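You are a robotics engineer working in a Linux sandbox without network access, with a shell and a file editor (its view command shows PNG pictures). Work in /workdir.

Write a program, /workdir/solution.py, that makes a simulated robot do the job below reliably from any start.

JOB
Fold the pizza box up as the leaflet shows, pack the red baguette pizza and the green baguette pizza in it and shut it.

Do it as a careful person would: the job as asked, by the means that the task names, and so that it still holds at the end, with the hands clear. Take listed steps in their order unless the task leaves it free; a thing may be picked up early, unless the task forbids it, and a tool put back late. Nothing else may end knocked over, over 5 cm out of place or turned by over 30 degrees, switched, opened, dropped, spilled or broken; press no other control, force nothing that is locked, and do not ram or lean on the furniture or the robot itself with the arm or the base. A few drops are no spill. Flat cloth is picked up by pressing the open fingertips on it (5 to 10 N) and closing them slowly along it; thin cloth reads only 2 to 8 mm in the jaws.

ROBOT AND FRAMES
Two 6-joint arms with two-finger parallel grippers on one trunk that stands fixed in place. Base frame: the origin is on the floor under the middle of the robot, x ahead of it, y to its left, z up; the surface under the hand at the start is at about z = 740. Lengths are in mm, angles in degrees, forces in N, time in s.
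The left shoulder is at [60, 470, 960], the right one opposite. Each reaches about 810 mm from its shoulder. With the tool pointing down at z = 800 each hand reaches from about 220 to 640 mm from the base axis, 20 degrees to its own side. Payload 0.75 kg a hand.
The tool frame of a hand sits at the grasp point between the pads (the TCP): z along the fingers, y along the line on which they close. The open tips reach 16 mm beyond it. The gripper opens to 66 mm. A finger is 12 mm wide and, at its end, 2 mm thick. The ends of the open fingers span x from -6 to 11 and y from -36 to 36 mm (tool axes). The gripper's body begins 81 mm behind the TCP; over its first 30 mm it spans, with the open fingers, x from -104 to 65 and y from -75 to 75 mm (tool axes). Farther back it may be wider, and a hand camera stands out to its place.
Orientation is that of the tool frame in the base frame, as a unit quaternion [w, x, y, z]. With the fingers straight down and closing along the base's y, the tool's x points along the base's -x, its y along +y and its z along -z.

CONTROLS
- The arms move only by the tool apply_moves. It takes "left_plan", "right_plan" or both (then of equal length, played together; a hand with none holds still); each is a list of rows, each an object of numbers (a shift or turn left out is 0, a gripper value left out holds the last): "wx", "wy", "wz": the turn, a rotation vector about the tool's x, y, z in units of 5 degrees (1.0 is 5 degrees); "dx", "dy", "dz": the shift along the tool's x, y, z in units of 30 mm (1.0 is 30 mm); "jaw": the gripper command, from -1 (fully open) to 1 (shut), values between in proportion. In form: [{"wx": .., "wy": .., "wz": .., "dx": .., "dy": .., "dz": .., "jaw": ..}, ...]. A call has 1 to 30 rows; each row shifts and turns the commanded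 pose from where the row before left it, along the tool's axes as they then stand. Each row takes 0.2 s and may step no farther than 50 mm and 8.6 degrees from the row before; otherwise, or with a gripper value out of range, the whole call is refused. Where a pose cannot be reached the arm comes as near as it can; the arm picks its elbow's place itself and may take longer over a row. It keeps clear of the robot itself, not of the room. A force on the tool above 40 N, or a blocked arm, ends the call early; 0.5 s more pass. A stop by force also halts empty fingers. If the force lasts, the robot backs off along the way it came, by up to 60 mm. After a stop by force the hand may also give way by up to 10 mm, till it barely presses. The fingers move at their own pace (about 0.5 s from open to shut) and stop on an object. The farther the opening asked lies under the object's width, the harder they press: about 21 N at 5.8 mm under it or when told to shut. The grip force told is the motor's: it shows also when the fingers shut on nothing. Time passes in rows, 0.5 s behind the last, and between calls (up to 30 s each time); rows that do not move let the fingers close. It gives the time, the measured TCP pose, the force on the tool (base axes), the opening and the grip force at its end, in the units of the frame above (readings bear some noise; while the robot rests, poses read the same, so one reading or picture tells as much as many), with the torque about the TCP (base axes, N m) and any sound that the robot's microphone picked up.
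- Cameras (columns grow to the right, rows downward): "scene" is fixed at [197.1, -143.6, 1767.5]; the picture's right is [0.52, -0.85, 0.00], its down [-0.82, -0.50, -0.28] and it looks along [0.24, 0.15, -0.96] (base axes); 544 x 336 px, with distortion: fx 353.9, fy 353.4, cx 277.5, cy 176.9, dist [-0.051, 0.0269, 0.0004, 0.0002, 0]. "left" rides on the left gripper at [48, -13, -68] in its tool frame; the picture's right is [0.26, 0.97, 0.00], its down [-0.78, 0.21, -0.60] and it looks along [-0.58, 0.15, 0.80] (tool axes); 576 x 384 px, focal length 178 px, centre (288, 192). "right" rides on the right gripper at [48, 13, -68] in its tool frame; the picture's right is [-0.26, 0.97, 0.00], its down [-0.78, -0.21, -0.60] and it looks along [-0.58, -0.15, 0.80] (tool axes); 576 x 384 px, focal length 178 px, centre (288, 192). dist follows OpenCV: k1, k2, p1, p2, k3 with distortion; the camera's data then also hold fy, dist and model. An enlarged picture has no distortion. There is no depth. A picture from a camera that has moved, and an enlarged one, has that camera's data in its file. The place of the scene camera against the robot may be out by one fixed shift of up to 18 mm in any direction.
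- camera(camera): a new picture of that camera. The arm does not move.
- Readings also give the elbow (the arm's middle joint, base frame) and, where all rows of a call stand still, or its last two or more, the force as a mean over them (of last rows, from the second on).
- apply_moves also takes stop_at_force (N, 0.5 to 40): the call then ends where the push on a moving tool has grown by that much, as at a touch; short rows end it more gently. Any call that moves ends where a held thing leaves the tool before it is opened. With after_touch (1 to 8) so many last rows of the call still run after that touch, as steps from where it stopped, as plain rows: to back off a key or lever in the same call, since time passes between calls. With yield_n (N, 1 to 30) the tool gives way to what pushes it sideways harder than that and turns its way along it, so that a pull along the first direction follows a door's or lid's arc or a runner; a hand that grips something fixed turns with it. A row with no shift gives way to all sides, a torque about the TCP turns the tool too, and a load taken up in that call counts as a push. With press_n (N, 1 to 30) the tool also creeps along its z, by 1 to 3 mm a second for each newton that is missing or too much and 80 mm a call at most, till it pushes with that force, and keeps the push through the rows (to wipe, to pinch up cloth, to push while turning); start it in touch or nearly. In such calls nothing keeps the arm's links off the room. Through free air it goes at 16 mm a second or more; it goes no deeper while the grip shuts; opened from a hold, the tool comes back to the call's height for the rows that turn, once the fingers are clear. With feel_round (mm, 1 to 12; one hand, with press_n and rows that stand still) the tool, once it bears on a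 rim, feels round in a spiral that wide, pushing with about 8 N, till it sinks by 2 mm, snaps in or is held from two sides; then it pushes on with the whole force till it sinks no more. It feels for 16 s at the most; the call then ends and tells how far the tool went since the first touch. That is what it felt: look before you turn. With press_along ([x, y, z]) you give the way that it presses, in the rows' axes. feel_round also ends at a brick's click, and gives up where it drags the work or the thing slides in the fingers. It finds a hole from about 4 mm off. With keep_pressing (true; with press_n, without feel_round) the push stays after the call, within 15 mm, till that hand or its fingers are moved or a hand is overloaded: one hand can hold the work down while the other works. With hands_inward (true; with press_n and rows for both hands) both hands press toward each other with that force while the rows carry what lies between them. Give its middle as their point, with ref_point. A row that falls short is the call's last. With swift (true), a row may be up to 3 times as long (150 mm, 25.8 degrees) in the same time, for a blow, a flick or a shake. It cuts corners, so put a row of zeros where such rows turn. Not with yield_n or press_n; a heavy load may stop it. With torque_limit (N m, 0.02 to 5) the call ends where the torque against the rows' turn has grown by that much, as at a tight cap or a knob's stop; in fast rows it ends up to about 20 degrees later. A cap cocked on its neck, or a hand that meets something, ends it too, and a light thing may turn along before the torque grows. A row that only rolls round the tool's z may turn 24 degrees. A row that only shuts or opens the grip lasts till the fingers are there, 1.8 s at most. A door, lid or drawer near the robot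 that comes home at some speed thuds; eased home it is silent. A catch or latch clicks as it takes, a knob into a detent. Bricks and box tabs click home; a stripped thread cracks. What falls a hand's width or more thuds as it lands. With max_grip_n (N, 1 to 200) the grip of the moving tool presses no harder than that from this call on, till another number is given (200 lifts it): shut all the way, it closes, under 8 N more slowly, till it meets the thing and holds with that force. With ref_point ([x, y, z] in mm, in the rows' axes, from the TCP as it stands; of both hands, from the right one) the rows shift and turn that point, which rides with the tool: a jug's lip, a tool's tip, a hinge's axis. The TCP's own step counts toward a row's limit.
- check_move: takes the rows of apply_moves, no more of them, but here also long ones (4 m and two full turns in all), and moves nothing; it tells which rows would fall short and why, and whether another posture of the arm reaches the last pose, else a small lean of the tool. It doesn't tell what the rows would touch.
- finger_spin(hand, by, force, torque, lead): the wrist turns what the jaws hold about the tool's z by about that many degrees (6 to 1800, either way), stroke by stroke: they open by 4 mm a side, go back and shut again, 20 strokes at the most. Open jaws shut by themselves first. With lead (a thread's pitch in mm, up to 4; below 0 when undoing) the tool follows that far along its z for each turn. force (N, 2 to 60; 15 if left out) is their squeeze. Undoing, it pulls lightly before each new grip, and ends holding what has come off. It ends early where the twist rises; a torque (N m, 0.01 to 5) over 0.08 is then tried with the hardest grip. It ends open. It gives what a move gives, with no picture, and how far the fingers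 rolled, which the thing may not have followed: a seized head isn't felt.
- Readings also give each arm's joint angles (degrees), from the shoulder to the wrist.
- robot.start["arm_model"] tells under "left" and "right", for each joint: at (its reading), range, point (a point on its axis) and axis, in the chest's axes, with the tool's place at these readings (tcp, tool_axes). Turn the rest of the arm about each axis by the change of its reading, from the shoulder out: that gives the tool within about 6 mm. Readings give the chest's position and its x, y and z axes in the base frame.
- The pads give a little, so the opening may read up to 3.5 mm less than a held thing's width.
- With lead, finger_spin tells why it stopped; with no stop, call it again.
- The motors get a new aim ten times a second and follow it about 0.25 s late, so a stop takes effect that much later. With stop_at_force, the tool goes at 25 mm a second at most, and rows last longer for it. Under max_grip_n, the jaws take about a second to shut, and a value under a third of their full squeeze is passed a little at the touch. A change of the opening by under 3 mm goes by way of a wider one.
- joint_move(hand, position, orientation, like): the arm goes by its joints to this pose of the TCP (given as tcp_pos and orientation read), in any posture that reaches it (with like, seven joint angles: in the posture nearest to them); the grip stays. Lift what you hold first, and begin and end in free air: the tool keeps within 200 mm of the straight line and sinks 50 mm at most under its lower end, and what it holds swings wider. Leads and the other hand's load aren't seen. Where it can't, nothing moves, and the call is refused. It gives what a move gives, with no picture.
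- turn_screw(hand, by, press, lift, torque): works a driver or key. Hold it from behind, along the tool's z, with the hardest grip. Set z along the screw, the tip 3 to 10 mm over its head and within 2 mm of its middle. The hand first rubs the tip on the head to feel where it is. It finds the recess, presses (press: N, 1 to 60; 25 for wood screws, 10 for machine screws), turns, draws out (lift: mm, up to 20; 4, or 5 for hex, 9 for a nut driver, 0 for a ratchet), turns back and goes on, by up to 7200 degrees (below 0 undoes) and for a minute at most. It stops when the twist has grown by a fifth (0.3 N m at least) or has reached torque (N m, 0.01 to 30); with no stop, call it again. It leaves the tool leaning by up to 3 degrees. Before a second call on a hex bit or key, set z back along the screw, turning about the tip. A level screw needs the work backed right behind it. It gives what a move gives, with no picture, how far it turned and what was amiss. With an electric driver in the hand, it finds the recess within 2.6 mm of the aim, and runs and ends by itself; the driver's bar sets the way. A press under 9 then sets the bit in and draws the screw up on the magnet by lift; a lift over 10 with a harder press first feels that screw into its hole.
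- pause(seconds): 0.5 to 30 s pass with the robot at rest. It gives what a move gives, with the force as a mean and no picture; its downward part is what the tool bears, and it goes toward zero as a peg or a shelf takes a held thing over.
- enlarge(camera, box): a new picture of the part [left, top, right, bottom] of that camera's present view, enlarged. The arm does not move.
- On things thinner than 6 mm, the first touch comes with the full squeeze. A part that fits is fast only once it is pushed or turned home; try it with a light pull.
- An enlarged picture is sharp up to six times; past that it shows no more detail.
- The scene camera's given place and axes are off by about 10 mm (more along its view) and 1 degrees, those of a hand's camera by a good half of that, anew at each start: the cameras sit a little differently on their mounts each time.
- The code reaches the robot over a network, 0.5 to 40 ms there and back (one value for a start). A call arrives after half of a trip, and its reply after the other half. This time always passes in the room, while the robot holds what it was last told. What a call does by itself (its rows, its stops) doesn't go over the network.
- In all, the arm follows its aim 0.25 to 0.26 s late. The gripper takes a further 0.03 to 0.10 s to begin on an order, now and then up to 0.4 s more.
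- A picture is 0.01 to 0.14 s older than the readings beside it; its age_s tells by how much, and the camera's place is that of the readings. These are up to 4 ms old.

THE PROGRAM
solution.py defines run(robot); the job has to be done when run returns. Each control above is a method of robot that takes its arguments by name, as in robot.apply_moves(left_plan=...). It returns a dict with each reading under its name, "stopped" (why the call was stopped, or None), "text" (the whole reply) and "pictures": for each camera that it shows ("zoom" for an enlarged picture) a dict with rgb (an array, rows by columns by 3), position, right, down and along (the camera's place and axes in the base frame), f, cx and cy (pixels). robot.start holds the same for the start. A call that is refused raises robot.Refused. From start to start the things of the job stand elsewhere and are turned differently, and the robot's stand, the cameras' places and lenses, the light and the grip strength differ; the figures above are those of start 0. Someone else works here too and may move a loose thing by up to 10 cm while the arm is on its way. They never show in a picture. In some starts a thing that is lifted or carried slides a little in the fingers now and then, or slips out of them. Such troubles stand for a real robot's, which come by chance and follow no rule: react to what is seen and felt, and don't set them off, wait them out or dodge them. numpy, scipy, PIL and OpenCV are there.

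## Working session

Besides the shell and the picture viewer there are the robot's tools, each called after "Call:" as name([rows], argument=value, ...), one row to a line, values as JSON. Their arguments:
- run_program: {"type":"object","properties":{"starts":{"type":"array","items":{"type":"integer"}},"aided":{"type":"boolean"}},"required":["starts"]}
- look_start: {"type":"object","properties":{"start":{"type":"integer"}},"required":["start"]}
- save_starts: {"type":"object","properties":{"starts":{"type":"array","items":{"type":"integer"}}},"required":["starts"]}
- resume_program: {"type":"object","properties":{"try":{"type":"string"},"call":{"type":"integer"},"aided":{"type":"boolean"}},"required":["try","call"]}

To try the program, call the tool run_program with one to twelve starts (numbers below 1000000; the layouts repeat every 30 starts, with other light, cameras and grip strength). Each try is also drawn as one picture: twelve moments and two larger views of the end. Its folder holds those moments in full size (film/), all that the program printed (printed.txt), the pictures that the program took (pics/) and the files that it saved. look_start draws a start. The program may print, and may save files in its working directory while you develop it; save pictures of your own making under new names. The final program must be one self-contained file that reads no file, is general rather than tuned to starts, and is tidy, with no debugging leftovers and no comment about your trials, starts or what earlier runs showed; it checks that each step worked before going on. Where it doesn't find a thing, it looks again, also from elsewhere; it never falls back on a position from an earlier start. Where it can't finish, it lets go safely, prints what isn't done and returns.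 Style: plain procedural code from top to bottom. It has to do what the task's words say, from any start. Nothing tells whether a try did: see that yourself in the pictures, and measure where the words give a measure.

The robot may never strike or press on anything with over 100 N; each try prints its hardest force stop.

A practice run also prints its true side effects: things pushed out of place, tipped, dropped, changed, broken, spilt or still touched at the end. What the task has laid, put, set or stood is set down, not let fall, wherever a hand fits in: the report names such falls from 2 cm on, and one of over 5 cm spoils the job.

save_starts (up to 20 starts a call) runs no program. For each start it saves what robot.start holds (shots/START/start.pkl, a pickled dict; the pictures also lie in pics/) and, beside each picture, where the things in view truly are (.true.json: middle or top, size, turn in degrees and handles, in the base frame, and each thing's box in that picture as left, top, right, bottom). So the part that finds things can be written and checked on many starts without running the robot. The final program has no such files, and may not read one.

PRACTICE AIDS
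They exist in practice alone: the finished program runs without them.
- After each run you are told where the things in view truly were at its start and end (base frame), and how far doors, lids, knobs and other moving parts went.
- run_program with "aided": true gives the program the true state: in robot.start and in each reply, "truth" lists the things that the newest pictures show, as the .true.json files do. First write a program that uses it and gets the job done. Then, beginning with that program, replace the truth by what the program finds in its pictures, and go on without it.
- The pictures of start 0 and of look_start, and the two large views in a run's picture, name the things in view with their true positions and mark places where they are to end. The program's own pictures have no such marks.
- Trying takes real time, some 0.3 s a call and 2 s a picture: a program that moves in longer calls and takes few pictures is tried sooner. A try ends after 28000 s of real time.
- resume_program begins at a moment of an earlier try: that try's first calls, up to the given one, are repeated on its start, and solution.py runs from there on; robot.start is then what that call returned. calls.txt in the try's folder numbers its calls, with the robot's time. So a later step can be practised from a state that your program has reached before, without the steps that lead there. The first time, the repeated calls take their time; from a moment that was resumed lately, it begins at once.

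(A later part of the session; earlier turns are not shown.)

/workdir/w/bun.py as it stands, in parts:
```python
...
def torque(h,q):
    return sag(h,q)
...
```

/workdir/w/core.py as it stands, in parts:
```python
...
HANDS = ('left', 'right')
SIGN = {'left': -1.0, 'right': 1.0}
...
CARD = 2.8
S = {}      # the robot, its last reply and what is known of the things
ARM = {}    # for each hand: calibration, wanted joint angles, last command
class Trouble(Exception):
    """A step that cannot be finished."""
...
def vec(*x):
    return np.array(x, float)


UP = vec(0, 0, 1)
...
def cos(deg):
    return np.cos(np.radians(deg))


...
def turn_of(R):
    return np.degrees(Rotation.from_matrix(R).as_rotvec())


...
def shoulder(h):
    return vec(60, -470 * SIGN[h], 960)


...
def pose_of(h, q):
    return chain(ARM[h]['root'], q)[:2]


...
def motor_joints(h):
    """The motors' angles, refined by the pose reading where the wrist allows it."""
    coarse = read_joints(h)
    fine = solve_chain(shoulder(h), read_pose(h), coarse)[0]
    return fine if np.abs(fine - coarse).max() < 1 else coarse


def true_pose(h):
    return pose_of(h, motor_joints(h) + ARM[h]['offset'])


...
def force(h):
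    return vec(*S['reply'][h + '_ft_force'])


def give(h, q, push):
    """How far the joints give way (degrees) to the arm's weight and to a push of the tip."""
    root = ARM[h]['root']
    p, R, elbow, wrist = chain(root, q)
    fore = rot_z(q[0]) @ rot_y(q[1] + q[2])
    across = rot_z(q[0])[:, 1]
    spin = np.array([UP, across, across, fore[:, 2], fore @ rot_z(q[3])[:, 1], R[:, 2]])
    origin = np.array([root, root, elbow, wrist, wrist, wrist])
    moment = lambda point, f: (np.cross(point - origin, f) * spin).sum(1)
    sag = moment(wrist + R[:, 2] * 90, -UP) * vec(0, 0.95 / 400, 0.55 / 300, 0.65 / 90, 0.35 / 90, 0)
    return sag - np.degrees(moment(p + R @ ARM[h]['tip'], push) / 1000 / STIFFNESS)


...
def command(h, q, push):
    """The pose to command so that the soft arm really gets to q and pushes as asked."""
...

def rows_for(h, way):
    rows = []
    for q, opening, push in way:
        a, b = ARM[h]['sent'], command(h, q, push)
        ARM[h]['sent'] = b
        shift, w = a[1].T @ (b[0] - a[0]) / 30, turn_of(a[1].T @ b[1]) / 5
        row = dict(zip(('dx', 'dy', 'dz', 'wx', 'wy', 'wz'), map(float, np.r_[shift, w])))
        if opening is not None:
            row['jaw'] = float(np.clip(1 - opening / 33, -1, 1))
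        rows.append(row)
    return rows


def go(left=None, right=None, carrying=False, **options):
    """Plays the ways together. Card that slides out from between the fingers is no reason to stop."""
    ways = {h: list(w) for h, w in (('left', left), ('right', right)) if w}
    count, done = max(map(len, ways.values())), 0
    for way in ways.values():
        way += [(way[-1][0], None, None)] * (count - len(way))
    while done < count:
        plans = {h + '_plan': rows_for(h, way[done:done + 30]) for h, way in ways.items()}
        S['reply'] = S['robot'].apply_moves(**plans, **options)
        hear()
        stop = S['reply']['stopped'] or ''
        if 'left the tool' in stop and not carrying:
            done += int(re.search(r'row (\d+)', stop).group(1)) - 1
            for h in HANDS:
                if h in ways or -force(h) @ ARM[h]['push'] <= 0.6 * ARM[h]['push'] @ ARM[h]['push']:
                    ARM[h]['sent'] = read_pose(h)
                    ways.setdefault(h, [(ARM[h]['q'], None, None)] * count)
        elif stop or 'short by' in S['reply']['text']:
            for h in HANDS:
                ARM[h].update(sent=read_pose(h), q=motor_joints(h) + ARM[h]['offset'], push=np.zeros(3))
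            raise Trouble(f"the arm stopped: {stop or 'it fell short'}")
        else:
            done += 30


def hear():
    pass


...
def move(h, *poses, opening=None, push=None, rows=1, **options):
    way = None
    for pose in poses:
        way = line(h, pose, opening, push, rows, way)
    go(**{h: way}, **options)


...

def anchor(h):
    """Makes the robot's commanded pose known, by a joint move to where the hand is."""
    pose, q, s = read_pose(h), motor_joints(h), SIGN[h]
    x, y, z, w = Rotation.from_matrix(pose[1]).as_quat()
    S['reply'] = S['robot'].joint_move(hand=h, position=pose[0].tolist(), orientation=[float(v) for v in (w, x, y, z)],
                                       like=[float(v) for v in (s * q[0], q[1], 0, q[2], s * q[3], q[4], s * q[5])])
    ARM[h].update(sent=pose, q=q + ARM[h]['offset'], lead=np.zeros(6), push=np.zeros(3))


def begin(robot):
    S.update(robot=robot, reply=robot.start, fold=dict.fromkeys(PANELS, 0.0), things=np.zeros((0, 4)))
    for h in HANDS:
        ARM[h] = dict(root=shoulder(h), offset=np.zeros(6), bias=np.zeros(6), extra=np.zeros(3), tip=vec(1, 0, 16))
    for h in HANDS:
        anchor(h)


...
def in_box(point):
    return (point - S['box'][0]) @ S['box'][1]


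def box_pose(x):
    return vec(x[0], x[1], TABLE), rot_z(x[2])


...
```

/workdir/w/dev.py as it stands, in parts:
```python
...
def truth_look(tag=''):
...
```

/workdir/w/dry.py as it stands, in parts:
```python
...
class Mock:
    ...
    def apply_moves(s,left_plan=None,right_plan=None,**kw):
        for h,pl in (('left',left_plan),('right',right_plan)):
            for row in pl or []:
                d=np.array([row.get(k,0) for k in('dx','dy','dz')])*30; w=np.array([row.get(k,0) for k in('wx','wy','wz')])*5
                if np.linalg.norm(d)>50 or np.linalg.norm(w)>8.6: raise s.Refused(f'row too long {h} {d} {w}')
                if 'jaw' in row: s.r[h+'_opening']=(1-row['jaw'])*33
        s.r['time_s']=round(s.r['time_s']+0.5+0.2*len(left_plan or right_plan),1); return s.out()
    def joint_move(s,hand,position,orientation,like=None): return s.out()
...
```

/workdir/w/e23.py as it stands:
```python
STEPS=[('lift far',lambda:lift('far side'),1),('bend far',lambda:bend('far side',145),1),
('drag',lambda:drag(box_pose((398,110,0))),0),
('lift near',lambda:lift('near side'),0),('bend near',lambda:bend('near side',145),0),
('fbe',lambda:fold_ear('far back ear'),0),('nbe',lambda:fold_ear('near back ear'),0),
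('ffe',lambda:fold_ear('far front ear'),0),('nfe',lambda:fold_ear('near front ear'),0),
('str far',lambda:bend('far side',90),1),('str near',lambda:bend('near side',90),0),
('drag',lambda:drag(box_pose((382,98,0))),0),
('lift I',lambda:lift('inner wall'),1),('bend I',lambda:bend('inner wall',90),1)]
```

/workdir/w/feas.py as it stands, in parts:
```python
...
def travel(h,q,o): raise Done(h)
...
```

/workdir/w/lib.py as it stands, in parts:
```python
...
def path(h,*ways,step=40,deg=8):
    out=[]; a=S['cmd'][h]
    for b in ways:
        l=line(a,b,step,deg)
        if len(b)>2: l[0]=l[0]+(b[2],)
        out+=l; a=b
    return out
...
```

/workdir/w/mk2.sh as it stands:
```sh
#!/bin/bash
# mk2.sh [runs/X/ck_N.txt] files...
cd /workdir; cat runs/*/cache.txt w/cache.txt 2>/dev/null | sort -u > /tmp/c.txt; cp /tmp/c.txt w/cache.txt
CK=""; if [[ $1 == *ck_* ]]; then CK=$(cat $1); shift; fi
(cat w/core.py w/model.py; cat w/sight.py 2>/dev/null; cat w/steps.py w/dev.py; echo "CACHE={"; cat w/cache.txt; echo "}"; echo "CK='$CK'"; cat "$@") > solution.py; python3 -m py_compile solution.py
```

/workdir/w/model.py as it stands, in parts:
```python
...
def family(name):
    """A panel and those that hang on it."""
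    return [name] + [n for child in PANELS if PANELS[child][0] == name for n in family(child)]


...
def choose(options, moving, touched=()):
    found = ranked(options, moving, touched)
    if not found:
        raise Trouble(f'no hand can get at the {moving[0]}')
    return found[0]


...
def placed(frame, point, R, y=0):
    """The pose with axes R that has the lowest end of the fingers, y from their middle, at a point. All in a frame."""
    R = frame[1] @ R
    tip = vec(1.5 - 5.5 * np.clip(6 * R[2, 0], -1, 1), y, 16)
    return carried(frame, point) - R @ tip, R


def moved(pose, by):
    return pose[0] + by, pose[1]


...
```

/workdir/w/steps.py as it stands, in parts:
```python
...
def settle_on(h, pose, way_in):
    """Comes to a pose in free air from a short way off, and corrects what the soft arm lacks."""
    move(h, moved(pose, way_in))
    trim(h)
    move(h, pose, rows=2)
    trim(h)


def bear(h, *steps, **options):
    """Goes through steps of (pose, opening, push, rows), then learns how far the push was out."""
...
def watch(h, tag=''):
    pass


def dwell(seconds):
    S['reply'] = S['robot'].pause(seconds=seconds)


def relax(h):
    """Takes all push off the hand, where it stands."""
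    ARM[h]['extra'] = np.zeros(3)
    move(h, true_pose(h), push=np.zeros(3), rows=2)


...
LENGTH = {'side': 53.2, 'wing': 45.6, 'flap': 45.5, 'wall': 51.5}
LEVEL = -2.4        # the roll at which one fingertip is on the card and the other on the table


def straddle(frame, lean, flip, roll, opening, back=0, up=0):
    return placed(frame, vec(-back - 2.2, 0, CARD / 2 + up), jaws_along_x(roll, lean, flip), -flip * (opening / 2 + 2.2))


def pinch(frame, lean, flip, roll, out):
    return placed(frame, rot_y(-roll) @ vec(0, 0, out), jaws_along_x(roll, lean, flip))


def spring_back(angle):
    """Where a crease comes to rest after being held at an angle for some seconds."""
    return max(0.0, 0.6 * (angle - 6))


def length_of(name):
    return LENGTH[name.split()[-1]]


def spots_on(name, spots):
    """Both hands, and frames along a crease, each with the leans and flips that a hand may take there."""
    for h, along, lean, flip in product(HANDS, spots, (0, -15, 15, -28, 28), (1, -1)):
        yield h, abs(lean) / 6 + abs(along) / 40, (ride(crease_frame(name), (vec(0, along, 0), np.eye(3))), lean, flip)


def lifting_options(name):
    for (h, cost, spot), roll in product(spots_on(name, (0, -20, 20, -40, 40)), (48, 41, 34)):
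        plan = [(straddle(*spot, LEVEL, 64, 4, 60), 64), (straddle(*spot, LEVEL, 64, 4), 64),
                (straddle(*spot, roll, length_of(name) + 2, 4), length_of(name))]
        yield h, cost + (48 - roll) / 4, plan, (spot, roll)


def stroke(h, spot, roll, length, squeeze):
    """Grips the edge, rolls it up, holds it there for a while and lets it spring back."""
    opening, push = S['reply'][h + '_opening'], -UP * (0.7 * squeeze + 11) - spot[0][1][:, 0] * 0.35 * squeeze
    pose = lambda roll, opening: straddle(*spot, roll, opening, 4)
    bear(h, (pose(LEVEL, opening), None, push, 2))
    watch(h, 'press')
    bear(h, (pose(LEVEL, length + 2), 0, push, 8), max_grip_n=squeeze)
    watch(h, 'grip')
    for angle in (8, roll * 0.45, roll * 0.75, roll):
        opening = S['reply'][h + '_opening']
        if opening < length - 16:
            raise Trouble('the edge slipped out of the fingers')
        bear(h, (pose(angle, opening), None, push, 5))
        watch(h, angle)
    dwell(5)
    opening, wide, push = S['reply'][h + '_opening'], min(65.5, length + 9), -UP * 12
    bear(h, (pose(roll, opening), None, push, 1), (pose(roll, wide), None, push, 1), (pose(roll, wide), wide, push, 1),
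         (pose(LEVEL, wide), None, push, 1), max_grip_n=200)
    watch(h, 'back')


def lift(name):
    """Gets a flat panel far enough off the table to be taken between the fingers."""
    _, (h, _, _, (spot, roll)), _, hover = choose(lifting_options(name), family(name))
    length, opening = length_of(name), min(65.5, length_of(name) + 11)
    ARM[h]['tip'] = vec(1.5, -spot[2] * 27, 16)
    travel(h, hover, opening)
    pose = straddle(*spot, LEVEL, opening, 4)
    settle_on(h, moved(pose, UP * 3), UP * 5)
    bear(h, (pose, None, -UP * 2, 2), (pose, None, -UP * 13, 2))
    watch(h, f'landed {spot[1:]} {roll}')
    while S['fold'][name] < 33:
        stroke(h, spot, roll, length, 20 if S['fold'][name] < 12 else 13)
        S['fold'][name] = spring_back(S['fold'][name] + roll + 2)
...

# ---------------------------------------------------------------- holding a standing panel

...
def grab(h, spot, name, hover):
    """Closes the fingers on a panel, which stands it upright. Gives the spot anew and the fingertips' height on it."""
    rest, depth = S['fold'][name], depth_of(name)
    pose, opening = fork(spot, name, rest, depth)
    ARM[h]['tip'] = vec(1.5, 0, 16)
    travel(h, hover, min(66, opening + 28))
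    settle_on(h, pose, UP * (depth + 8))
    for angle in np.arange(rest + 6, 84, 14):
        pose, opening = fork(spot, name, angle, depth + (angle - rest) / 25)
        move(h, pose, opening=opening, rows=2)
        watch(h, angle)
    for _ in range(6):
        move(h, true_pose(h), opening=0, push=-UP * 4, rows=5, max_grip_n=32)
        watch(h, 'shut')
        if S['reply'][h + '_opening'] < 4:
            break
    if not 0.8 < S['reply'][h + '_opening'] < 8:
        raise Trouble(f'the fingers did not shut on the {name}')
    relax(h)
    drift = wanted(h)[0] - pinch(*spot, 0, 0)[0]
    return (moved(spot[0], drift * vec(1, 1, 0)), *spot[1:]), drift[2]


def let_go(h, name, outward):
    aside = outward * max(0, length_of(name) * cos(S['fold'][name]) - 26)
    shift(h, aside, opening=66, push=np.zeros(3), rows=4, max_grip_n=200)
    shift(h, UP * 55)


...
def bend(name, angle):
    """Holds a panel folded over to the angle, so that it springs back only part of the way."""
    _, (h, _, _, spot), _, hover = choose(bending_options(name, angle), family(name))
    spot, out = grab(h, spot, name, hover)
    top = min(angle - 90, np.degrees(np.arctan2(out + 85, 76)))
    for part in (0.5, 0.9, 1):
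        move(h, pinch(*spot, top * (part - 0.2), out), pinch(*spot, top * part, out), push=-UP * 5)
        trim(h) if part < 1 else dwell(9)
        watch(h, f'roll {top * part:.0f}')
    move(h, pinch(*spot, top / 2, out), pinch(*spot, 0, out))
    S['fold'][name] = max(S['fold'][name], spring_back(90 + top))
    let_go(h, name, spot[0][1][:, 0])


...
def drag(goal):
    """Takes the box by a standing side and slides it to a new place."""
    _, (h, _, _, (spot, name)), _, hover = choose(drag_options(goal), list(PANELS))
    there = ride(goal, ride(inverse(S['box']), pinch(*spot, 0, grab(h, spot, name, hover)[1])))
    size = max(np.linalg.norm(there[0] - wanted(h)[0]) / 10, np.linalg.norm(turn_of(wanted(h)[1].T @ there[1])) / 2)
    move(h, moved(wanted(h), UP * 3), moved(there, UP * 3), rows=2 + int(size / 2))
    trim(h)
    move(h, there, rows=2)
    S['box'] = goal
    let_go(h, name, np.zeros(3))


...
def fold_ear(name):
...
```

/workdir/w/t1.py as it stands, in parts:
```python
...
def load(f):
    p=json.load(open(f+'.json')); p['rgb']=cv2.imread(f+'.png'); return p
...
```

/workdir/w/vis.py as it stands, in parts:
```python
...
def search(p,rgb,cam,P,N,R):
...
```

```bash
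cd /workdir; python3 - <<'EOF'
import re
s=open('w/core.py').read()
a=s.index("def rows_for(h, way):"); b=s.index("def hear():")
s=s[:a]+'''def rows_for(h, way):
    """The rows that play a way, and the hand's state after each."""
    rows, states = [], []
    for q, opening, push in way:
        a, b = ARM[h]['sent'], command(h, q, push)
        ARM[h]['sent'] = b
        shift, w = a[1].T @ (b[0] - a[0]) / 30, turn_of(a[1].T @ b[1]) / 5
        row = dict(zip(('dx', 'dy', 'dz', 'wx', 'wy', 'wz'), map(float, np.r_[shift, w])))
        if opening is not None:
            row['jaw'] = float(np.clip(1 - opening / 33, -1, 1))
        rows.append(row)
        states.append(dict(ARM[h]))
    return rows, states


def resend(h):
    """Makes the robot's commanded pose the one noted here, by a joint move."""
    pose, q, s = ARM[h]['sent'], motor_joints(h), SIGN[h]
    x, y, z, w = Rotation.from_matrix(pose[1]).as_quat()
    S['reply'] = S['robot'].joint_move(hand=h, position=pose[0].tolist(), orientation=[float(v) for v in (w, x, y, z)],
                                       like=[float(v) for v in (s * q[0], q[1], 0, q[2], s * q[3], q[4], s * q[5])])


def anchor(h):
    """Starts afresh from where the hand is."""
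    ARM[h].update(q=motor_joints(h) + ARM[h]['offset'], lead=np.zeros(6), bias=np.zeros(6), extra=np.zeros(3))
    ARM[h]['sent'] = command(h, ARM[h]['q'], np.zeros(3))
    resend(h)


def go(left=None, right=None, carrying=False, **options):
    """Plays the ways together. Card that slides out from between the fingers is no reason to stop."""
    ways = {h: list(w) for h, w in (('left', left), ('right', right)) if w}
    count, done = max(map(len, ways.values())), 0
    for way in ways.values():
        way += [(way[-1][0], None, None)] * (count - len(way))
    while done < count:
        plans = {h: rows_for(h, way[done:done + 30]) for h, way in ways.items()}
        S['reply'] = S['robot'].apply_moves(**{h + '_plan': plans[h][0] for h in ways}, **options)
        hear()
        stop = S['reply']['stopped'] or ''
        if 'left the tool' in stop and not carrying:
            row = min(int(re.search(r'\\d+|$', stop).group() or 30), 30, count - done)
            for h in ways:
                ARM[h].update(plans[h][1][row - 1])
                resend(h)
            done += row
        elif stop or 'short by' in S['reply']['text']:
            for h in HANDS:
                anchor(h)
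            raise Trouble(f"the arm stopped: {stop or 'it fell short'}")
        else:
            done += 30


'''+s[b:]
a=s.index("def anchor(h):\n    \"\"\"Makes the robot's commanded pose known"); b=s.index("def begin(robot):")
s=s[:a]+s[b:]
s=s.replace("ARM[h] = dict(root=shoulder(h), offset=np.zeros(6), bias=np.zeros(6), extra=np.zeros(3), tip=vec(1, 0, 16))\n    for h in HANDS:\n        anchor(h)","ARM[h] = dict(root=shoulder(h), offset=np.zeros(6), tip=vec(1, 0, 16))\n        anchor(h)")
s=s.replace('''def give(h, q, push):''','''def torque(h):
    return vec(*S['reply'][h + '_wrist_torque']) * 1000


def give(h, q, push):''')
open('w/core.py','w').write(s)

s=open('w/steps.py').read()
a=s.index("def stroke(h, spot"); b=s.index("# ---------------------------------------------------------------- holding a standing panel")
s=s[:a]+'''def level_out(h, spot, push):
    """Rolls the hand till one fingertip bears on the card and the other on the table. Gives that roll."""
    roll, out = LEVEL, spot[0][1][:, 0]
    for _ in range(6):
        bear(h, (straddle(*spot, roll, S['reply'][h + '_opening'], 4), None, push, 2))
        lever = (torque(h) @ np.cross(out, UP) - 16 * force(h) @ out) / max(force(h)[2], 5)
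        watch(h, f'level {roll:.1f} {lever:.0f}')
        if lever > -8:
            break
        roll -= 0.7 if lever < -22 else 0.3
    return roll


def stroke(h, spot, roll, length, flat):
    """Grips the edge, rolls it up, holds it there for a while and lets it spring back. Tells if the grip held."""
    squeeze = 20 if flat else 13
    push = -UP * (0.7 * squeeze + 11) - spot[0][1][:, 0] * 0.35 * squeeze
    pose = lambda roll, opening: straddle(*spot, roll, opening, 4)
    start = level_out(h, spot, push) if flat else LEVEL + 2
    bear(h, (pose(start, S['reply'][h + '_opening']), None, push, 1), (pose(start - 0.4, length + 2), 0, push, 8),
         max_grip_n=squeeze)
    watch(h, 'grip')
    for angle in (8, roll * 0.45, roll * 0.75, roll):
        bear(h, (pose(angle, S['reply'][h + '_opening']), None, push, 5))
        watch(h, angle)
        held = S['reply'][h + '_opening'] > length - 16
        if not held:
            break
    if held:
        dwell(5)
    opening, wide, push = S['reply'][h + '_opening'], min(65.5, length + 11), -UP * 12
    bear(h, (pose(angle, opening), None, push, 1), (pose(angle, wide), wide, push, 3), (pose(angle, wide), None, push, 1),
         (pose(LEVEL + 2, wide), None, push, 1), max_grip_n=200)
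    watch(h, 'back')
    return held


def lift(name):
    """Gets a flat panel far enough off the table to be taken between the fingers."""
    _, (h, _, _, (spot, roll)), _, hover = choose(lifting_options(name), family(name))
    length, opening = length_of(name), min(65.5, length_of(name) + 11)
    ARM[h]['tip'] = vec(1.5, -spot[2] * 27, 16)
    travel(h, hover, opening)
    pose = straddle(*spot, LEVEL, opening, 4)
    settle_on(h, moved(pose, UP * 3), UP * 5)
    bear(h, (pose, None, -UP * 2, 2), (pose, None, -UP * 13, 2))
    watch(h, f'landed {spot[1:]} {roll}')
    for _ in range(4):
        if S['fold'][name] < 33 and stroke(h, spot, roll, length, S['fold'][name] < 12):
            S['fold'][name] = spring_back(S['fold'][name] + roll + 2)
    relax(h)
    shift(h, UP * 75)


'''+s[b:]
a=s.index("    for _ in range(6):\n        move(h, true_pose(h), opening=0"); b=s.index("def let_go(")
s=s[:a]+'''    out = length_of(name) - depth - 2
    for _ in range(3):
        move(h, pinch(*spot, 0, out), opening=0.4, push=-UP * 3, rows=4)
        watch(h, 'shut')
        if S['reply'][h + '_opening'] < 5:
            break
        out += 3
    if not 1 < S['reply'][h + '_opening'] < 7:
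        raise Trouble(f'the fingers did not shut on the {name}')
    return out


'''+s[b:]
s=s.replace('Gives the spot anew and the fingertips\' height on it.','Gives the fingertips\' height on it.')
s=s.replace("spot, out = grab(h, spot, name, hover)","out = grab(h, spot, name, hover)").replace("grab(h, spot, name, hover)[1])))","grab(h, spot, name, hover))))")
s=s.replace("push=np.zeros(3), rows=4, max_grip_n=200)","push=np.zeros(3), rows=4)")
open('w/steps.py','w').write(s)
EOF
sed -i "s/('lift near',lambda:lift('near side'),0),('bend near',lambda:bend('near side',145),0)/('lift near',lambda:lift('near side'),1),('bend near',lambda:bend('near side',145),1)/" w/e23.py; w/mk2.sh w/e23.py
```

```text
(no output)
```

Call:
run_program(starts=[22], aided=true)

```text
start 22: the program ran to its end; ended at 144 s after 82 calls; force stops 1, the hardest at 44 N; side effects: none; picture: runs/054_start22/film.png
truly, at the start (base frame, mm): pizza box middle [382.0, 96.0, 741.0], turned 2.0 degrees; red baguette pizza middle [612.0, -184.0, 761.0], turned -52.0 degrees; pizza box inside top [382.0, 98.0, 743.0], turned 2.0 degrees; green baguette pizza middle [573.0, -129.0, 761.0], turned -57.0 degrees; pizza box left back ear middle [260.0, 215.0, 741.0], turned to 0.0 degrees (shut 90.0, open 0.0); pizza box left side middle [264.0, 92.0, 741.0], turned to -0.0 degrees (shut 90.0, open 0.0); pizza box back wall middle [378.0, 219.0, 741.0], turned to -0.0 degrees (shut 90.0, open 0.0); pizza box left lid wing middle [267.0, 337.0, 741.0], turned to 0.0 degrees (shut 90.0, open 0.0); pizza box lid middle [375.0, 337.0, 741.0], turned to 0.0 degrees (shut 90.0, open 0.0); pizza box right back ear middle [496.0, 222.0, 741.0], turned to 0.0 degrees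 (shut 90.0, open 0.0); pizza box right side middle [500.0, 99.0, 741.0], turned to 0.0 degrees (shut 90.0, open 0.0); pizza box left front ear middle [267.0, -30.0, 741.0], turned to -0.0 degrees (shut 90.0, open 0.0); pizza box front wall middle [385.0, -27.0, 741.0], turned to -0.0 degrees (shut 90.0, open 0.0); pizza box wall top middle [386.0, -57.0, 741.0], turned to -0.0 degrees (shut 90.0, open 0.0); pizza box right lid wing middle [483.0, 344.0, 741.0], turned to 0.0 degrees (shut 90.0, open 0.0); pizza box inner wall middle [387.0, -87.0, 741.0], turned to -0.0 degrees (shut 90.0, open 0.0)
truly, at the end (base frame, mm): pizza box middle [411.0, 108.0, 741.0], turned -1.0 degrees; red baguette pizza middle [612.0, -184.0, 761.0], turned -52.0 degrees; pizza box inside top [411.0, 110.0, 743.0], turned -1.0 degrees; green baguette pizza middle [573.0, -129.0, 761.0], turned -57.0 degrees; pizza box left side middle [294.0, 110.0, 745.0], turned to 6.8 degrees (shut 90.0, open 0.0); pizza box left back ear middle [296.0, 233.0, 745.0], turned to 1.0 degrees (shut 90.0, open 0.0); pizza box left front ear middle [292.0, -12.0, 745.0], turned to 0.4 degrees (shut 90.0, open 0.0); pizza box back wall middle [413.0, 232.0, 741.0], turned to -0.0 degrees (shut 90.0, open 0.0); pizza box front wall middle [410.0, -15.0, 742.0], turned to 0.7 degrees (shut 90.0, open 0.0); pizza box wall top middle [409.0, -45.0, 742.0], turned to -0.2 degrees (shut 90.0, open 0.0); pizza box right side middle [507.0, 107.0, 768.0], turned to 82.2 degrees (shut 90.0, open 0.0); pizza box inner wall middle [409.0, -74.0, 742.0], turned to -0.2 degrees (shut 90.0, open 0.0); pizza box right back ear middle [509.0, 229.0, 768.0], turned to -1.1 degrees (shut 90.0, open 0.0); pizza box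 right front ear middle [505.0, -16.0, 768.0], turned to -0.9 degrees (shut 90.0, open 0.0); pizza box left lid wing middle [307.0, 355.0, 742.0], turned to 0.1 degrees (shut 90.0, open 0.0); red napkin middle [386.0, -402.0, 757.0], its own corners [[403.0, -472.0, 741.0], [484.0, -377.0, 764.0], [423.0, -279.0, 741.0], [307.0, -412.0, 741.0]], 34% lying open
truly, parts that move: pizza box left back ear turns from 90 (shut) to 0 (open) degrees: 0 at the start, 0 to 1 on the way, 1 at the end; pizza box left side turns from 90 (shut) to 0 (open) degrees: -0 at the start, -0 to 25 on the way, 6.8 at the end; pizza box back wall turns from 90 (shut) to 0 (open) degrees: -0 at the start, -1 to 0.6 on the way, -0 at the end; pizza box left lid wing turns from 90 (shut) to 0 (open) degrees: 0 at the start, 0 to 0.1 on the way, 0.1 at the end; pizza box lid turns from 90 (shut) to 0 (open) degrees: 0 at the start, -0.3 to 0 on the way, -0 at the end; pizza box right back ear turns from 90 (shut) to 0 (open) degrees: 0 at the start, -8.3 to 0.5 on the way, -1.1 at the end; pizza box right side turns from 90 (shut) to 0 (open) degrees: 0 at the start, 0 to 140 on the way, 82.2 at the end; pizza box left front ear turns from 90 (shut) to 0 (open) degrees: -0 at the start, -0 to 1.2 on the way, 0.4 at the end
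delta [-2.6 -3.2  0. ]
LOOK start 5 [382, 96, 741] 2.0 
  [ck step 0 call 6]
  l landed (0, 1) 48 93,40,2 e 0,0,0 f -2,1,18 o 66,0 
  l level -2.4 13 93,40,2 e 1,0,0 f 1,2,23 o 66,0 
  l grip 86,40,3 e 2,0,0 f 10,-2,20 o 57,15 
  l 8 85,40,3 e 4,-1,1 f 8,-1,26 o 56,20 
  l 22 85,40,3 e 3,0,1 f 9,1,23 o 50,18 
  l 36 67,40,-12 e 17,0,15 f 2,0,18 o 0,18 
  l back 88,39,3 e 4,1,0 f -1,2,22 o 64,0 
  l level -2.4 28 87,39,3 e 5,1,0 f 1,5,28 o 64,0 
  l grip 83,40,3 e 5,0,0 f 14,-5,22 o 50,17 
  l 8 78,41,3 e 7,-1,0 f 8,0,26 o 50,17 
  l 22 77,41,3 e 8,-1,0 f 4,1,29 o 50,16 
  l 36 76,40,3 e 9,0,0 f 3,3,28 o 50,16 
  l 48 76,40,3 e 8,0,0 f 3,4,31 o 49,16 
  l back 81,40,3 e 12,0,1 f 0,0,8 o 63,0 
  l grip 72,40,3 e 15,0,0 f 6,0,17 o 42,10 
  l 8 71,40,3 e 10,0,0 f 8,-3,18 o 41,12 
  l 22 71,40,1 e 10,0,0 f 5,-2,19 o 41,13 
  l 36 70,39,0 e 11,1,1 f 2,0,23 o 40,12 
  l 48 71,39,-1 e 11,1,0 f -3,7,31 o 39,12 
  l back 82,41,3 e 10,-1,1 f -1,0,6 o 63,0 
LOOK lift far 35 [373, 102, 741] 3.0 
  [ck step 1 call 36]
  l 48 115,1,11 e 0,-1,5 f 2,-2,-2 o 26,0 
  l 62 113,2,20 e -4,-2,3 f 2,-2,0 o 17,0 
  l 76 107,3,24 e -6,-3,3 f 3,-3,-1 o 9,0 
  l shut 98,3,22 e -6,-3,5 f 4,-2,1 o 2,11 
  l roll 28 85,4,21 e -5,-3,4 f 3,-2,0 o 2,11 
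  l roll 50 69,-1,17 e 3,1,1 f 0,0,2 o 3,12 
  l roll 55 70,1,16 e 0,-1,1 f 1,0,2 o 2,26 
LOOK bend far 52 [372, 107, 742] 3.0 
  [ck step 2 call 53]
LOOK drag 63 [406, 112, 741] 1.0 
  [ck step 3 call 64]
  l landed (0, 1) 48 -93,0,3 e 0,0,-1 f -2,4,19 o 65,0 
  l level -2.4 -35 -93,0,3 e -1,0,-1 f -8,-1,22 o 64,0 
  l level -3.1 -35 -92,0,3 e -1,0,0 f -10,2,29 o 64,0 
  l level -3.8 -31 -92,0,3 e 0,0,-1 f -5,0,22 o 65,0 
  l level -4.5 -34 -92,0,3 e -1,0,-1 f -7,-2,19 o 65,0 
  l level -5.2 -37 -92,0,3 e -1,0,-1 f -6,-2,21 o 65,0 
  l level -5.9 -36 -92,0,3 e 0,0,-1 f -7,0,26 o 65,0 
  l grip -93,0,3 e 4,1,-1 f -15,7,34 o 60,16 
  l 8 -89,0,3 e -2,0,0 f -2,-1,22 o 54,17 
  l 22 -88,0,3 e 1,0,0 f -9,0,27 o 53,16 
  l 36 -78,12,-12 e -8,-11,16 f -1,-3,8 o 0,9 
   STOP 142.5 stopped in row 3 (left hand): the force on the tool passed its limit at 44 N (the readings
EXC Trouble('the arm stopped: stopped in row 3 (left hand): the force on the tool passed its limit at 44 N (the readings are from after the stop); the commanded pose is now the measured one') [('<lambda>', 1218), ('lift', 927), ('stroke', 910), ('bear', 767), ('go', 234)]
[411, 108, 741] -1.0 ns=7 fs=82
```

```bash
cd /workdir; cat > w/lg2.py <<'EOF'
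# lg2.py run a b hand : roll about box v, tip heights, forces
import pickle,sys,numpy as np,glob,base64,zlib
sys.path.insert(0,'w'); import core as c
np.set_printoptions(precision=1,suppress=True,linewidth=200)
d=sys.argv[1]; L=pickle.load(open(d+'/log.pkl','rb')); a,b=int(sys.argv[2]),int(sys.argv[3]); h=sys.argv[4]
s,A,_,_=pickle.loads(zlib.decompress(base64.b64decode(open(glob.glob(d+'/ck_*')[0]).read()))); c.ARM.update(A)
for i,(arm,r,box) in list(enumerate(L))[a:b]:
    c.S.update(reply=r,box=box); p,R=c.true_pose(h); o=r[h+'_opening']; pw,Rw=c.pose_of(h,arm[h][0])
    print(i,r['time_s'],'tips',c.in_box(p+R@c.vec(1.5,o/2+1,16)),c.in_box(p+R@c.vec(1.5,-o/2-1,16)),'rot err',c.turn_of(R@Rw.T),'F',c.force(h)@box[1],'T',(c.torque(h)@box[1]/1000).round(2).tolist(),'o',o,r[h+'_finger_force'])
EOF
python3 w/lg2.py runs/054_start22 3 14 left; python3 w/lg2.py runs/054_start22 52 70 left
```

```text
3 11.6 tips [151.   40.1  -0.2] [82.9 40.5  3.2] rot err [ 0.3  0.5 -0.4] F [-1.6  1.8  3.1] T [0.07, -0.03, -0.01] o 66.1 0.0
4 12.9 tips [153.6  39.5  -0.1] [85.5 39.7  2.7] rot err [-0.2 -0.1 -0.2] F [-1.8  0.7 18.5] T [0.09, 0.68, -0.04] o 66.1 0.0
5 13.8 tips [153.6  39.6  -0.3] [85.7 39.8  2.7] rot err [ 0.1  0.1 -0.2] F [ 1.   1.9 23. ] T [0.15, -0.32, 0.05] o 66.0 0.1
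6 16.1 tips [142.4  40.3   0.2] [83.7 40.2  3. ] rot err [-0.1  0.   0.1] F [10.3 -2.  19.5] T [0.05, 0.08, -0.09] o 56.8 15.4
7 17.6 tips [140.5  40.9  10. ] [82.9 40.3  3. ] rot err [0.  1.  0.6] F [ 7.7 -0.8 25.8] T [-0.07, 0.75, -0.06] o 56.0 20.2
8 19.6 tips [134.6  40.8  22.1] [86.  40.   3.2] rot err [-0.3  0.3  0.8] F [ 8.8  0.5 23.1] T [0.12, 0.49, 0.01] o 50.1 17.8
9 21.4 tips [90.7 39.8  3.6] [88.9 39.7  2.4] rot err [0.2 2.2 0.3] F [ 1.8  0.1 17.9] T [0.05, -0.15, 0.09] o 0.1 18.5
10 24.3 tips [148.2  38.7   2. ] [81.9 39.1  2.6] rot err [ 0.   0.2 -0.3] F [-1.4  2.3 22.3] T [0.16, 0.67, -0.11] o 64.3 0.4
11 25.2 tips [147.2  39.   -0.1] [81.1 39.2  2.9] rot err [ 0.4  0.3 -0.2] F [ 0.6  5.2 28.2] T [0.08, -0.8, 0.13] o 64.2 0.1
12 27.5 tips [135.8  39.9  -0.1] [84.4 40.1  2.8] rot err [ 0.2  0.4 -0.3] F [14.2 -5.3 21.8] T [0.02, 0.06, 0.01] o 49.5 17.4
13 29.0 tips [130.1  40.7   9.5] [78.8 40.6  3.3] rot err [0.4 1.2 0.1] F [ 7.6  0.3 26.4] T [0.21, 0.68, -0.18] o 49.7 16.6
52 127.4 tips [-156.4    3.5    1.3] [-88.8   3.6   3.5] rot err [0.5 0.5 0.1] F [-0.8  2.3  1.9] T [0.01, -0.06, 0.06] o 65.6 0.1
53 128.7 tips [-153.6   -0.1    0.6] [-86.4  -0.1   3.3] rot err [ 0.1  0.1 -0. ] F [-2.3  4.  18.8] T [-0.05, -0.64, 0.17] o 65.3 0.1
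54 129.7 tips [-152.6   -0.1    0.5] [-86.4  -0.2   3.2] rot err [ 0.2  0.  -0.1] F [-7.7 -0.5 21.8] T [-0.12, -0.64, -0.01] o 64.3 0.1
55 130.6 tips [-152.1    0.    -0.5] [-86.1  -0.1   3.1] rot err [ 0.2  0.  -0.1] F [-9.6  1.6 28.9] T [-0.05, -0.87, -0.03] o 64.1 0.0
56 131.5 tips [-152.6   -0.1   -0.9] [-86.   -0.1   3.1] rot err [ 0.1  0.3 -0. ] F [-5.2 -0.4 22. ] T [-0.08, -0.61, -0.04] o 64.7 0.0
57 132.4 tips [-152.7   -0.1   -1.6] [-86.1  -0.1   3.1] rot err [ 0.3  0.5 -0. ] F [-6.5 -1.8 18.7] T [-0.11, -0.53, -0.03] o 64.8 0.0
58 133.3 tips [-152.4    0.    -2.3] [-85.9  -0.2   3.1] rot err [ 0.2  0.5 -0.1] F [-6.2 -1.5 21.3] T [-0.06, -0.68, -0.05] o 64.7 0.1
59 134.2 tips [-152.5   -0.3   -3.4] [-86.   -0.3   3.3] rot err [0.1 0.2 0. ] F [-6.8  0.3 25.7] T [-0.05, -0.82, -0.04] o 64.8 0.0
60 136.5 tips [-150.2   -0.4   -3.6] [-88.7  -0.5   3.1] rot err [ 0.3  0.8 -0.1] F [-14.8   7.5  34.2] T [-0.22, -0.19, -0.19] o 59.8 16.1
61 138.0 tips [-143.1    0.2   10.8] [-88.   -0.3   3.1] rot err [ 0.2 -0.1 -0.5] F [-2.2 -1.2 22.4] T [-0.15, -0.79, -0.26] o 53.7 17.4
62 139.7 tips [-139.     0.3   23.4] [-87.9  -0.3   3.2] rot err [ 0.2 -0.  -0.7] F [-9.4  0.  27. ] T [-0.09, -0.65, 0.08] o 53.0 15.8
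63 141.5 tips [-101.2   11.8    4.5] [-99.5  11.8   3.2] rot err [ 1.7 -0.2  0.1] F [-0.8 -2.9  8.5] T [-0.13, 0.01, 0.01] o 0.1 8.6
64 142.5 tips [-105.1    6.1   18.3] [-85.8   6.    3.5] rot err [ 0.4 37.9 -0.6] F [ 3.7 -2.3  0.1] T [0.05, -0.05, -0.03] o 22.3 0.0
```

```bash
cd /workdir; python3 - <<'EOF'
s=open('w/steps.py').read()
a=s.index("def stroke(h, spot"); b=s.index("# ---------------------------------------------------------------- holding a standing panel")
s=s[:a]+'''def stroke(h, spot, name, roll):
    """Grips the edge, rolls it up, holds it there for a while and lets it spring back. Tells if the grip held."""
    length, rest = length_of(name), S['fold'][name]
    squeeze = 20 if rest < 15 else 13
    push = -UP * (0.7 * squeeze + 11) - spot[0][1][:, 0] * 0.3 * squeeze
    pose = lambda roll, opening=None: straddle(*spot, roll, opening or S['reply'][h + '_opening'], 4)
    start = level_out(h, spot, push) - 0.4 if rest < 6 else LEVEL + 1
    bear(h, (pose(start), None, push, 1), (pose(start, length + 2), 0, push, 8), max_grip_n=squeeze)
    watch(h, 'grip')
    for angle in np.linspace(0, roll, int(roll / 13) + 2)[1:]:
        bear(h, (pose(angle), None, push, 4))
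        watch(h, angle)
        if S['reply'][h + '_opening'] < length * cos(rest) - 14:
            return False
    dwell(5)
    wide, push = min(65.5, length + 11), -UP * 12
    bear(h, (pose(roll), None, push, 1), (pose(roll, wide), None, push, 1), (pose(roll, wide), wide, push, 1),
         (pose(LEVEL + 1, wide), None, push, 1), max_grip_n=200)
    watch(h, 'back')
    S['fold'][name] = spring_back(rest + roll + 1)
    return True


def lift(name):
    """Gets a flat panel far enough off the table to be taken between the fingers."""
    _, (h, _, _, (spot, roll)), _, hover = choose(lifting_options(name), family(name))
    opening = min(65.5, length_of(name) + 11)
    ARM[h]['tip'] = vec(1.5, -spot[2] * 27, 16)
    travel(h, hover, opening)
    pose = straddle(*spot, LEVEL, opening, 4)
    settle_on(h, moved(pose, UP * 3), UP * 5)
    bear(h, (pose, None, -UP * 2, 2), (pose, None, -UP * 13, 2))
    watch(h, f'landed {spot[1:]} {roll}')
    while S['fold'][name] < 33 and stroke(h, spot, name, 21 if S['fold'][name] < 6 else roll):
        pass
    relax(h)
    shift(h, UP * 75, max_grip_n=200)


'''+s[b:]
s=s.replace("    for _ in range(6):\n        bear(h, (straddle(*spot, roll, S['reply']","    for _ in range(4):\n        bear(h, (straddle(*spot, roll, S['reply']")
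open('w/steps.py','w').write(s)
EOF
cat > w/e23.py <<'EOF'
STEPS=[('lift far',lambda:lift('far side'),1),('bend far',lambda:bend('far side',145),0),
('drag',lambda:drag(box_pose((425,110,0))),0),
('lift near',lambda:lift('near side'),1),('bend near',lambda:bend('near side',145),0),
('drag',lambda:drag(box_pose((398,100,0))),0),
('fbe',lambda:fold_ear('far back ear'),0),('nbe',lambda:fold_ear('near back ear'),0),
('ffe',lambda:fold_ear('far front ear'),0),('nfe',lambda:fold_ear('near front ear'),0),
('str far',lambda:bend('far side',90),0),('str near',lambda:bend('near side',90),0),
('drag',lambda:drag(box_pose((382,98,0))),0),
('lift I',lambda:lift('inner wall'),1),('bend I',lambda:bend('inner wall',90),1)]
EOF
w/mk2.sh w/e23.py
```

```text
(no output)
```

Call:
run_program(starts=[22], aided=true)

```text
start 22: the program ran to its end; ended at 51 s after 33 calls; force stops 0; side effects: none; picture: runs/055_start22/film.png
truly, at the start (base frame, mm): pizza box middle [382.0, 96.0, 741.0], turned 2.0 degrees; red baguette pizza middle [612.0, -184.0, 761.0], turned -52.0 degrees; pizza box inside top [382.0, 98.0, 743.0], turned 2.0 degrees; green baguette pizza middle [573.0, -129.0, 761.0], turned -57.0 degrees; pizza box left back ear middle [260.0, 215.0, 741.0], turned to 0.0 degrees (shut 90.0, open 0.0); pizza box left side middle [264.0, 92.0, 741.0], turned to -0.0 degrees (shut 90.0, open 0.0); pizza box back wall middle [378.0, 219.0, 741.0], turned to -0.0 degrees (shut 90.0, open 0.0); pizza box left lid wing middle [267.0, 337.0, 741.0], turned to 0.0 degrees (shut 90.0, open 0.0); pizza box lid middle [375.0, 337.0, 741.0], turned to 0.0 degrees (shut 90.0, open 0.0); pizza box right back ear middle [496.0, 222.0, 741.0], turned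 to 0.0 degrees (shut 90.0, open 0.0); pizza box right side middle [500.0, 99.0, 741.0], turned to 0.0 degrees (shut 90.0, open 0.0); pizza box left front ear middle [267.0, -30.0, 741.0], turned to -0.0 degrees (shut 90.0, open 0.0); pizza box front wall middle [385.0, -27.0, 741.0], turned to -0.0 degrees (shut 90.0, open 0.0); pizza box wall top middle [386.0, -57.0, 741.0], turned to -0.0 degrees (shut 90.0, open 0.0); pizza box right lid wing middle [483.0, 344.0, 741.0], turned to 0.0 degrees (shut 90.0, open 0.0); pizza box inner wall middle [387.0, -87.0, 741.0], turned to -0.0 degrees (shut 90.0, open 0.0)
truly, at the end (base frame, mm): pizza box middle [375.0, 97.0, 742.0], turned 3.0 degrees; red baguette pizza middle [612.0, -184.0, 761.0], turned -52.0 degrees; pizza box inside top [375.0, 98.0, 743.0], turned 3.0 degrees; green baguette pizza middle [573.0, -129.0, 761.0], turned -57.0 degrees; pizza box right side middle [492.0, 102.0, 746.0], turned to 10.1 degrees (shut 90.0, open 0.0); pizza box right back ear middle [486.0, 225.0, 746.0], turned to 0.4 degrees (shut 90.0, open 0.0); pizza box back wall middle [369.0, 220.0, 742.0], turned to -0.0 degrees (shut 90.0, open 0.0); pizza box right front ear middle [498.0, -20.0, 746.0], turned to 0.4 degrees (shut 90.0, open 0.0); pizza box front wall middle [380.0, -26.0, 742.0], turned to 0.3 degrees (shut 90.0, open 0.0); pizza box wall top middle [382.0, -56.0, 742.0], turned to -0.1 degrees (shut 90.0, open 0.0); pizza box left side middle [257.0, 91.0, 742.0], turned to -0.0 degrees (shut 90.0, open 0.0); pizza box right lid wing middle [471.0, 346.0, 742.0], turned to 0.8 degrees (shut 90.0, open 0.0); pizza box inner wall middle [383.0, -86.0, 742.0], turned to -0.1 degrees (shut 90.0, open 0.0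); pizza box left back ear middle [251.0, 214.0, 742.0], turned to 0.2 degrees (shut 90.0, open 0.0); pizza box lid middle [364.0, 338.0, 741.0], turned to 0.0 degrees (shut 90.0, open 0.0); red napkin middle [386.0, -402.0, 757.0], its own corners [[403.0, -472.0, 741.0], [484.0, -377.0, 764.0], [423.0, -279.0, 741.0], [307.0, -412.0, 741.0]], 34% lying open
truly, parts that move: pizza box left back ear turns from 90 (shut) to 0 (open) degrees: 0 at the start, 0 to 0.2 on the way, 0.2 at the end; pizza box left side turns from 90 (shut) to 0 (open) degrees: -0 at the start, -0 to -0 on the way, -0 at the end; pizza box back wall turns from 90 (shut) to 0 (open) degrees: -0 at the start, -0 to 0.9 on the way, -0 at the end; pizza box left lid wing turns from 90 (shut) to 0 (open) degrees: 0 at the start, 0 to 0 on the way, -0 at the end; pizza box lid turns from 90 (shut) to 0 (open) degrees: 0 at the start, -0.3 to 0 on the way, 0 at the end; pizza box right back ear turns from 90 (shut) to 0 (open) degrees: 0 at the start, 0 to 0.5 on the way, 0.4 at the end; pizza box right side turns from 90 (shut) to 0 (open) degrees: 0 at the start, 0 to 23.9 on the way, 10.1 at the end; pizza box left front ear turns from 90 (shut) to 0 (open) degrees: -0 at the start, -0 to -0 on the way, -0 at the end
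delta [-2.6 -3.2  0. ]
LOOK start 5 [382, 96, 741] 2.0 
  [ck step 0 call 6]
  l landed (0, 1) 48 91,40,2 e 2,0,0 f -3,1,18 o 66,0 
  l level -2.4 34 91,40,3 e 2,0,0 f -1,2,23 o 66,0 
  l grip 87,41,3 e 1,-1,0 f 11,-2,21 o 50,16 
  l 10 84,41,3 e 1,-1,0 f 10,-3,23 o 48,17 
  l 21 83,41,3 e 1,-1,-1 f 5,1,29 o 48,17 
  l back 97,42,3 e -5,-2,-1 f 1,-1,12 o 64,0 
  l grip 87,42,3 e 1,-2,0 f 7,0,24 o 43,18 
  l 12 73,42,-1 e 8,-2,4 f 1,1,23 o 10,0 
LOOK lift far 22 [377, 95, 741] 2.0 
  [ck step 1 call 23]
EXC Trouble('the fingers did not shut on the far side') [('<lambda>', 1214), ('bend', 986), ('grab', 968)]
[375, 97, 742] 3.0 fs=10
```

```bash
cd /workdir; python3 - <<'EOF'
s=open('w/steps.py').read()
a=s.index("def lifting_options(name):"); b=s.index("# ---------------------------------------------------------------- holding a standing panel")
s=s[:a]+'''def lifting_options(name):
    for (h, cost, spot), roll in product(spots_on(name, (0, -20, 20, -40, 40)), (48, 41, 34)):
        last = straddle(*spot, roll, length_of(name) + 2)
        plan = [(straddle(*spot, LEVEL, 64, 60), 64), (straddle(*spot, LEVEL, 64), 64), (last, length_of(name)),
                (moved(last, UP * 40), 64)]
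        yield h, cost + (48 - roll) / 4, plan, (spot, roll)


def level_out(h, spot, push):
    """Finds the roll at which one fingertip bears on the card and the other just clears the table."""
    roll, out, tried = LEVEL, spot[0][1][:, 0], set()
    for _ in range(6):
        bear(h, (straddle(*spot, roll, S['reply'][h + '_opening']), None, push, 2))
        lever = (torque(h) @ np.cross(out, UP) - 16 * force(h) @ out) / max(force(h)[2], 5)
        watch(h, f'level {roll:.1f} {lever:.0f}')
        tried.add(lever > -24)
        if -24 < lever < -10 or (len(tried) == 2 and lever <= -24):
            break
        roll += 0.4 if lever > -24 else -0.5
    return roll


def lift(name):
    """Grips a panel's edge, rolls it up and holds it there, so that it springs back only part of the way."""
    _, (h, _, _, (spot, roll)), _, hover = choose(lifting_options(name), family(name))
    rest = S['fold'][name]
    width = length_of(name) * cos(rest) + BEHIND
    pose = lambda roll, opening=None: straddle(*spot, roll, opening or S['reply'][h + '_opening'])
    squeeze, start = 19 if rest < 15 else 13, LEVEL + (0.4 if rest < 6 else 2)
    push = -UP * (0.75 * squeeze + 11) - spot[0][1][:, 0] * 0.3 * squeeze
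    ARM[h]['tip'] = vec(1.5, -spot[2] * 27, 16)
    travel(h, hover, min(65.5, width + 6))
    settle_on(h, moved(pose(start), UP * 3), UP * 5)
    bear(h, (pose(start), None, -UP * 2, 2), (pose(start), None, -UP * 13, 2))
    watch(h, f'landed {spot[1:]} {roll}')
    if rest < 6:
        start, roll = level_out(h, spot, push) - 0.3, 21
    bear(h, (pose(start), None, push, 1), (pose(start, width - 2), 0, push, 8), max_grip_n=squeeze)
    watch(h, 'grip')
    for angle in np.linspace(0, roll, int(roll / 13) + 2)[1:]:
        bear(h, (pose(angle), None, push, 4))
        watch(h, angle)
        if S['reply'][h + '_opening'] < width - 20:
            break
    else:
        dwell(5)
        S['fold'][name] = spring_back(rest + roll + 3)
    ARM[h]['extra'] = np.zeros(3)
    move(h, true_pose(h), push=-UP * 4, rows=2)
    shift(h, UP * 8, opening=65.5, push=np.zeros(3), rows=3, max_grip_n=200)
    shift(h, UP * 45)


'''+s[b:]
s=s.replace('''def straddle(frame, lean, flip, roll, opening, back=0, up=0):
    return placed(frame, vec(-back - 2.2, 0, CARD / 2 + up)''','''def straddle(frame, lean, flip, roll, opening, up=0):
    return placed(frame, vec(-BEHIND - 2.2, 0, CARD / 2 + up)''')
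s=s.replace("LEVEL = -2.4 ","BEHIND = 6          # how far behind the crease the card is pinned\nLEVEL = -2.4 ")
open('w/steps.py','w').write(s)
EOF
cat > w/e23.py <<'EOF'
def lifts(n):
    for k in range(4):
        if S['fold'][n]>28: break
        if k: truth_look('lift')
        if S['fold'][n]>28: break
        f=S['fold'][n]; lift(n); S['fold'][n]=f
STEPS=[('lift far',lambda:lifts('far side'),1),('bend far',lambda:bend('far side',145),0),
('drag',lambda:drag(box_pose((425,110,0))),0),
('lift near',lambda:lifts('near side'),1),('bend near',lambda:bend('near side',145),0),
('drag',lambda:drag(box_pose((398,100,0))),0),
('fbe',lambda:fold_ear('far back ear'),0),('nbe',lambda:fold_ear('near back ear'),0),
('ffe',lambda:fold_ear('far front ear'),0),('nfe',lambda:fold_ear('near front ear'),0),
('str far',lambda:bend('far side',90),0),('str near',lambda:bend('near side',90),0),
('drag',lambda:drag(box_pose((382,98,0))),0),
('lift I',lambda:lifts('inner wall'),1),('bend I',lambda:bend('inner wall',90),1)]
EOF
w/mk2.sh w/e23.py
```

```text
(no output)
```

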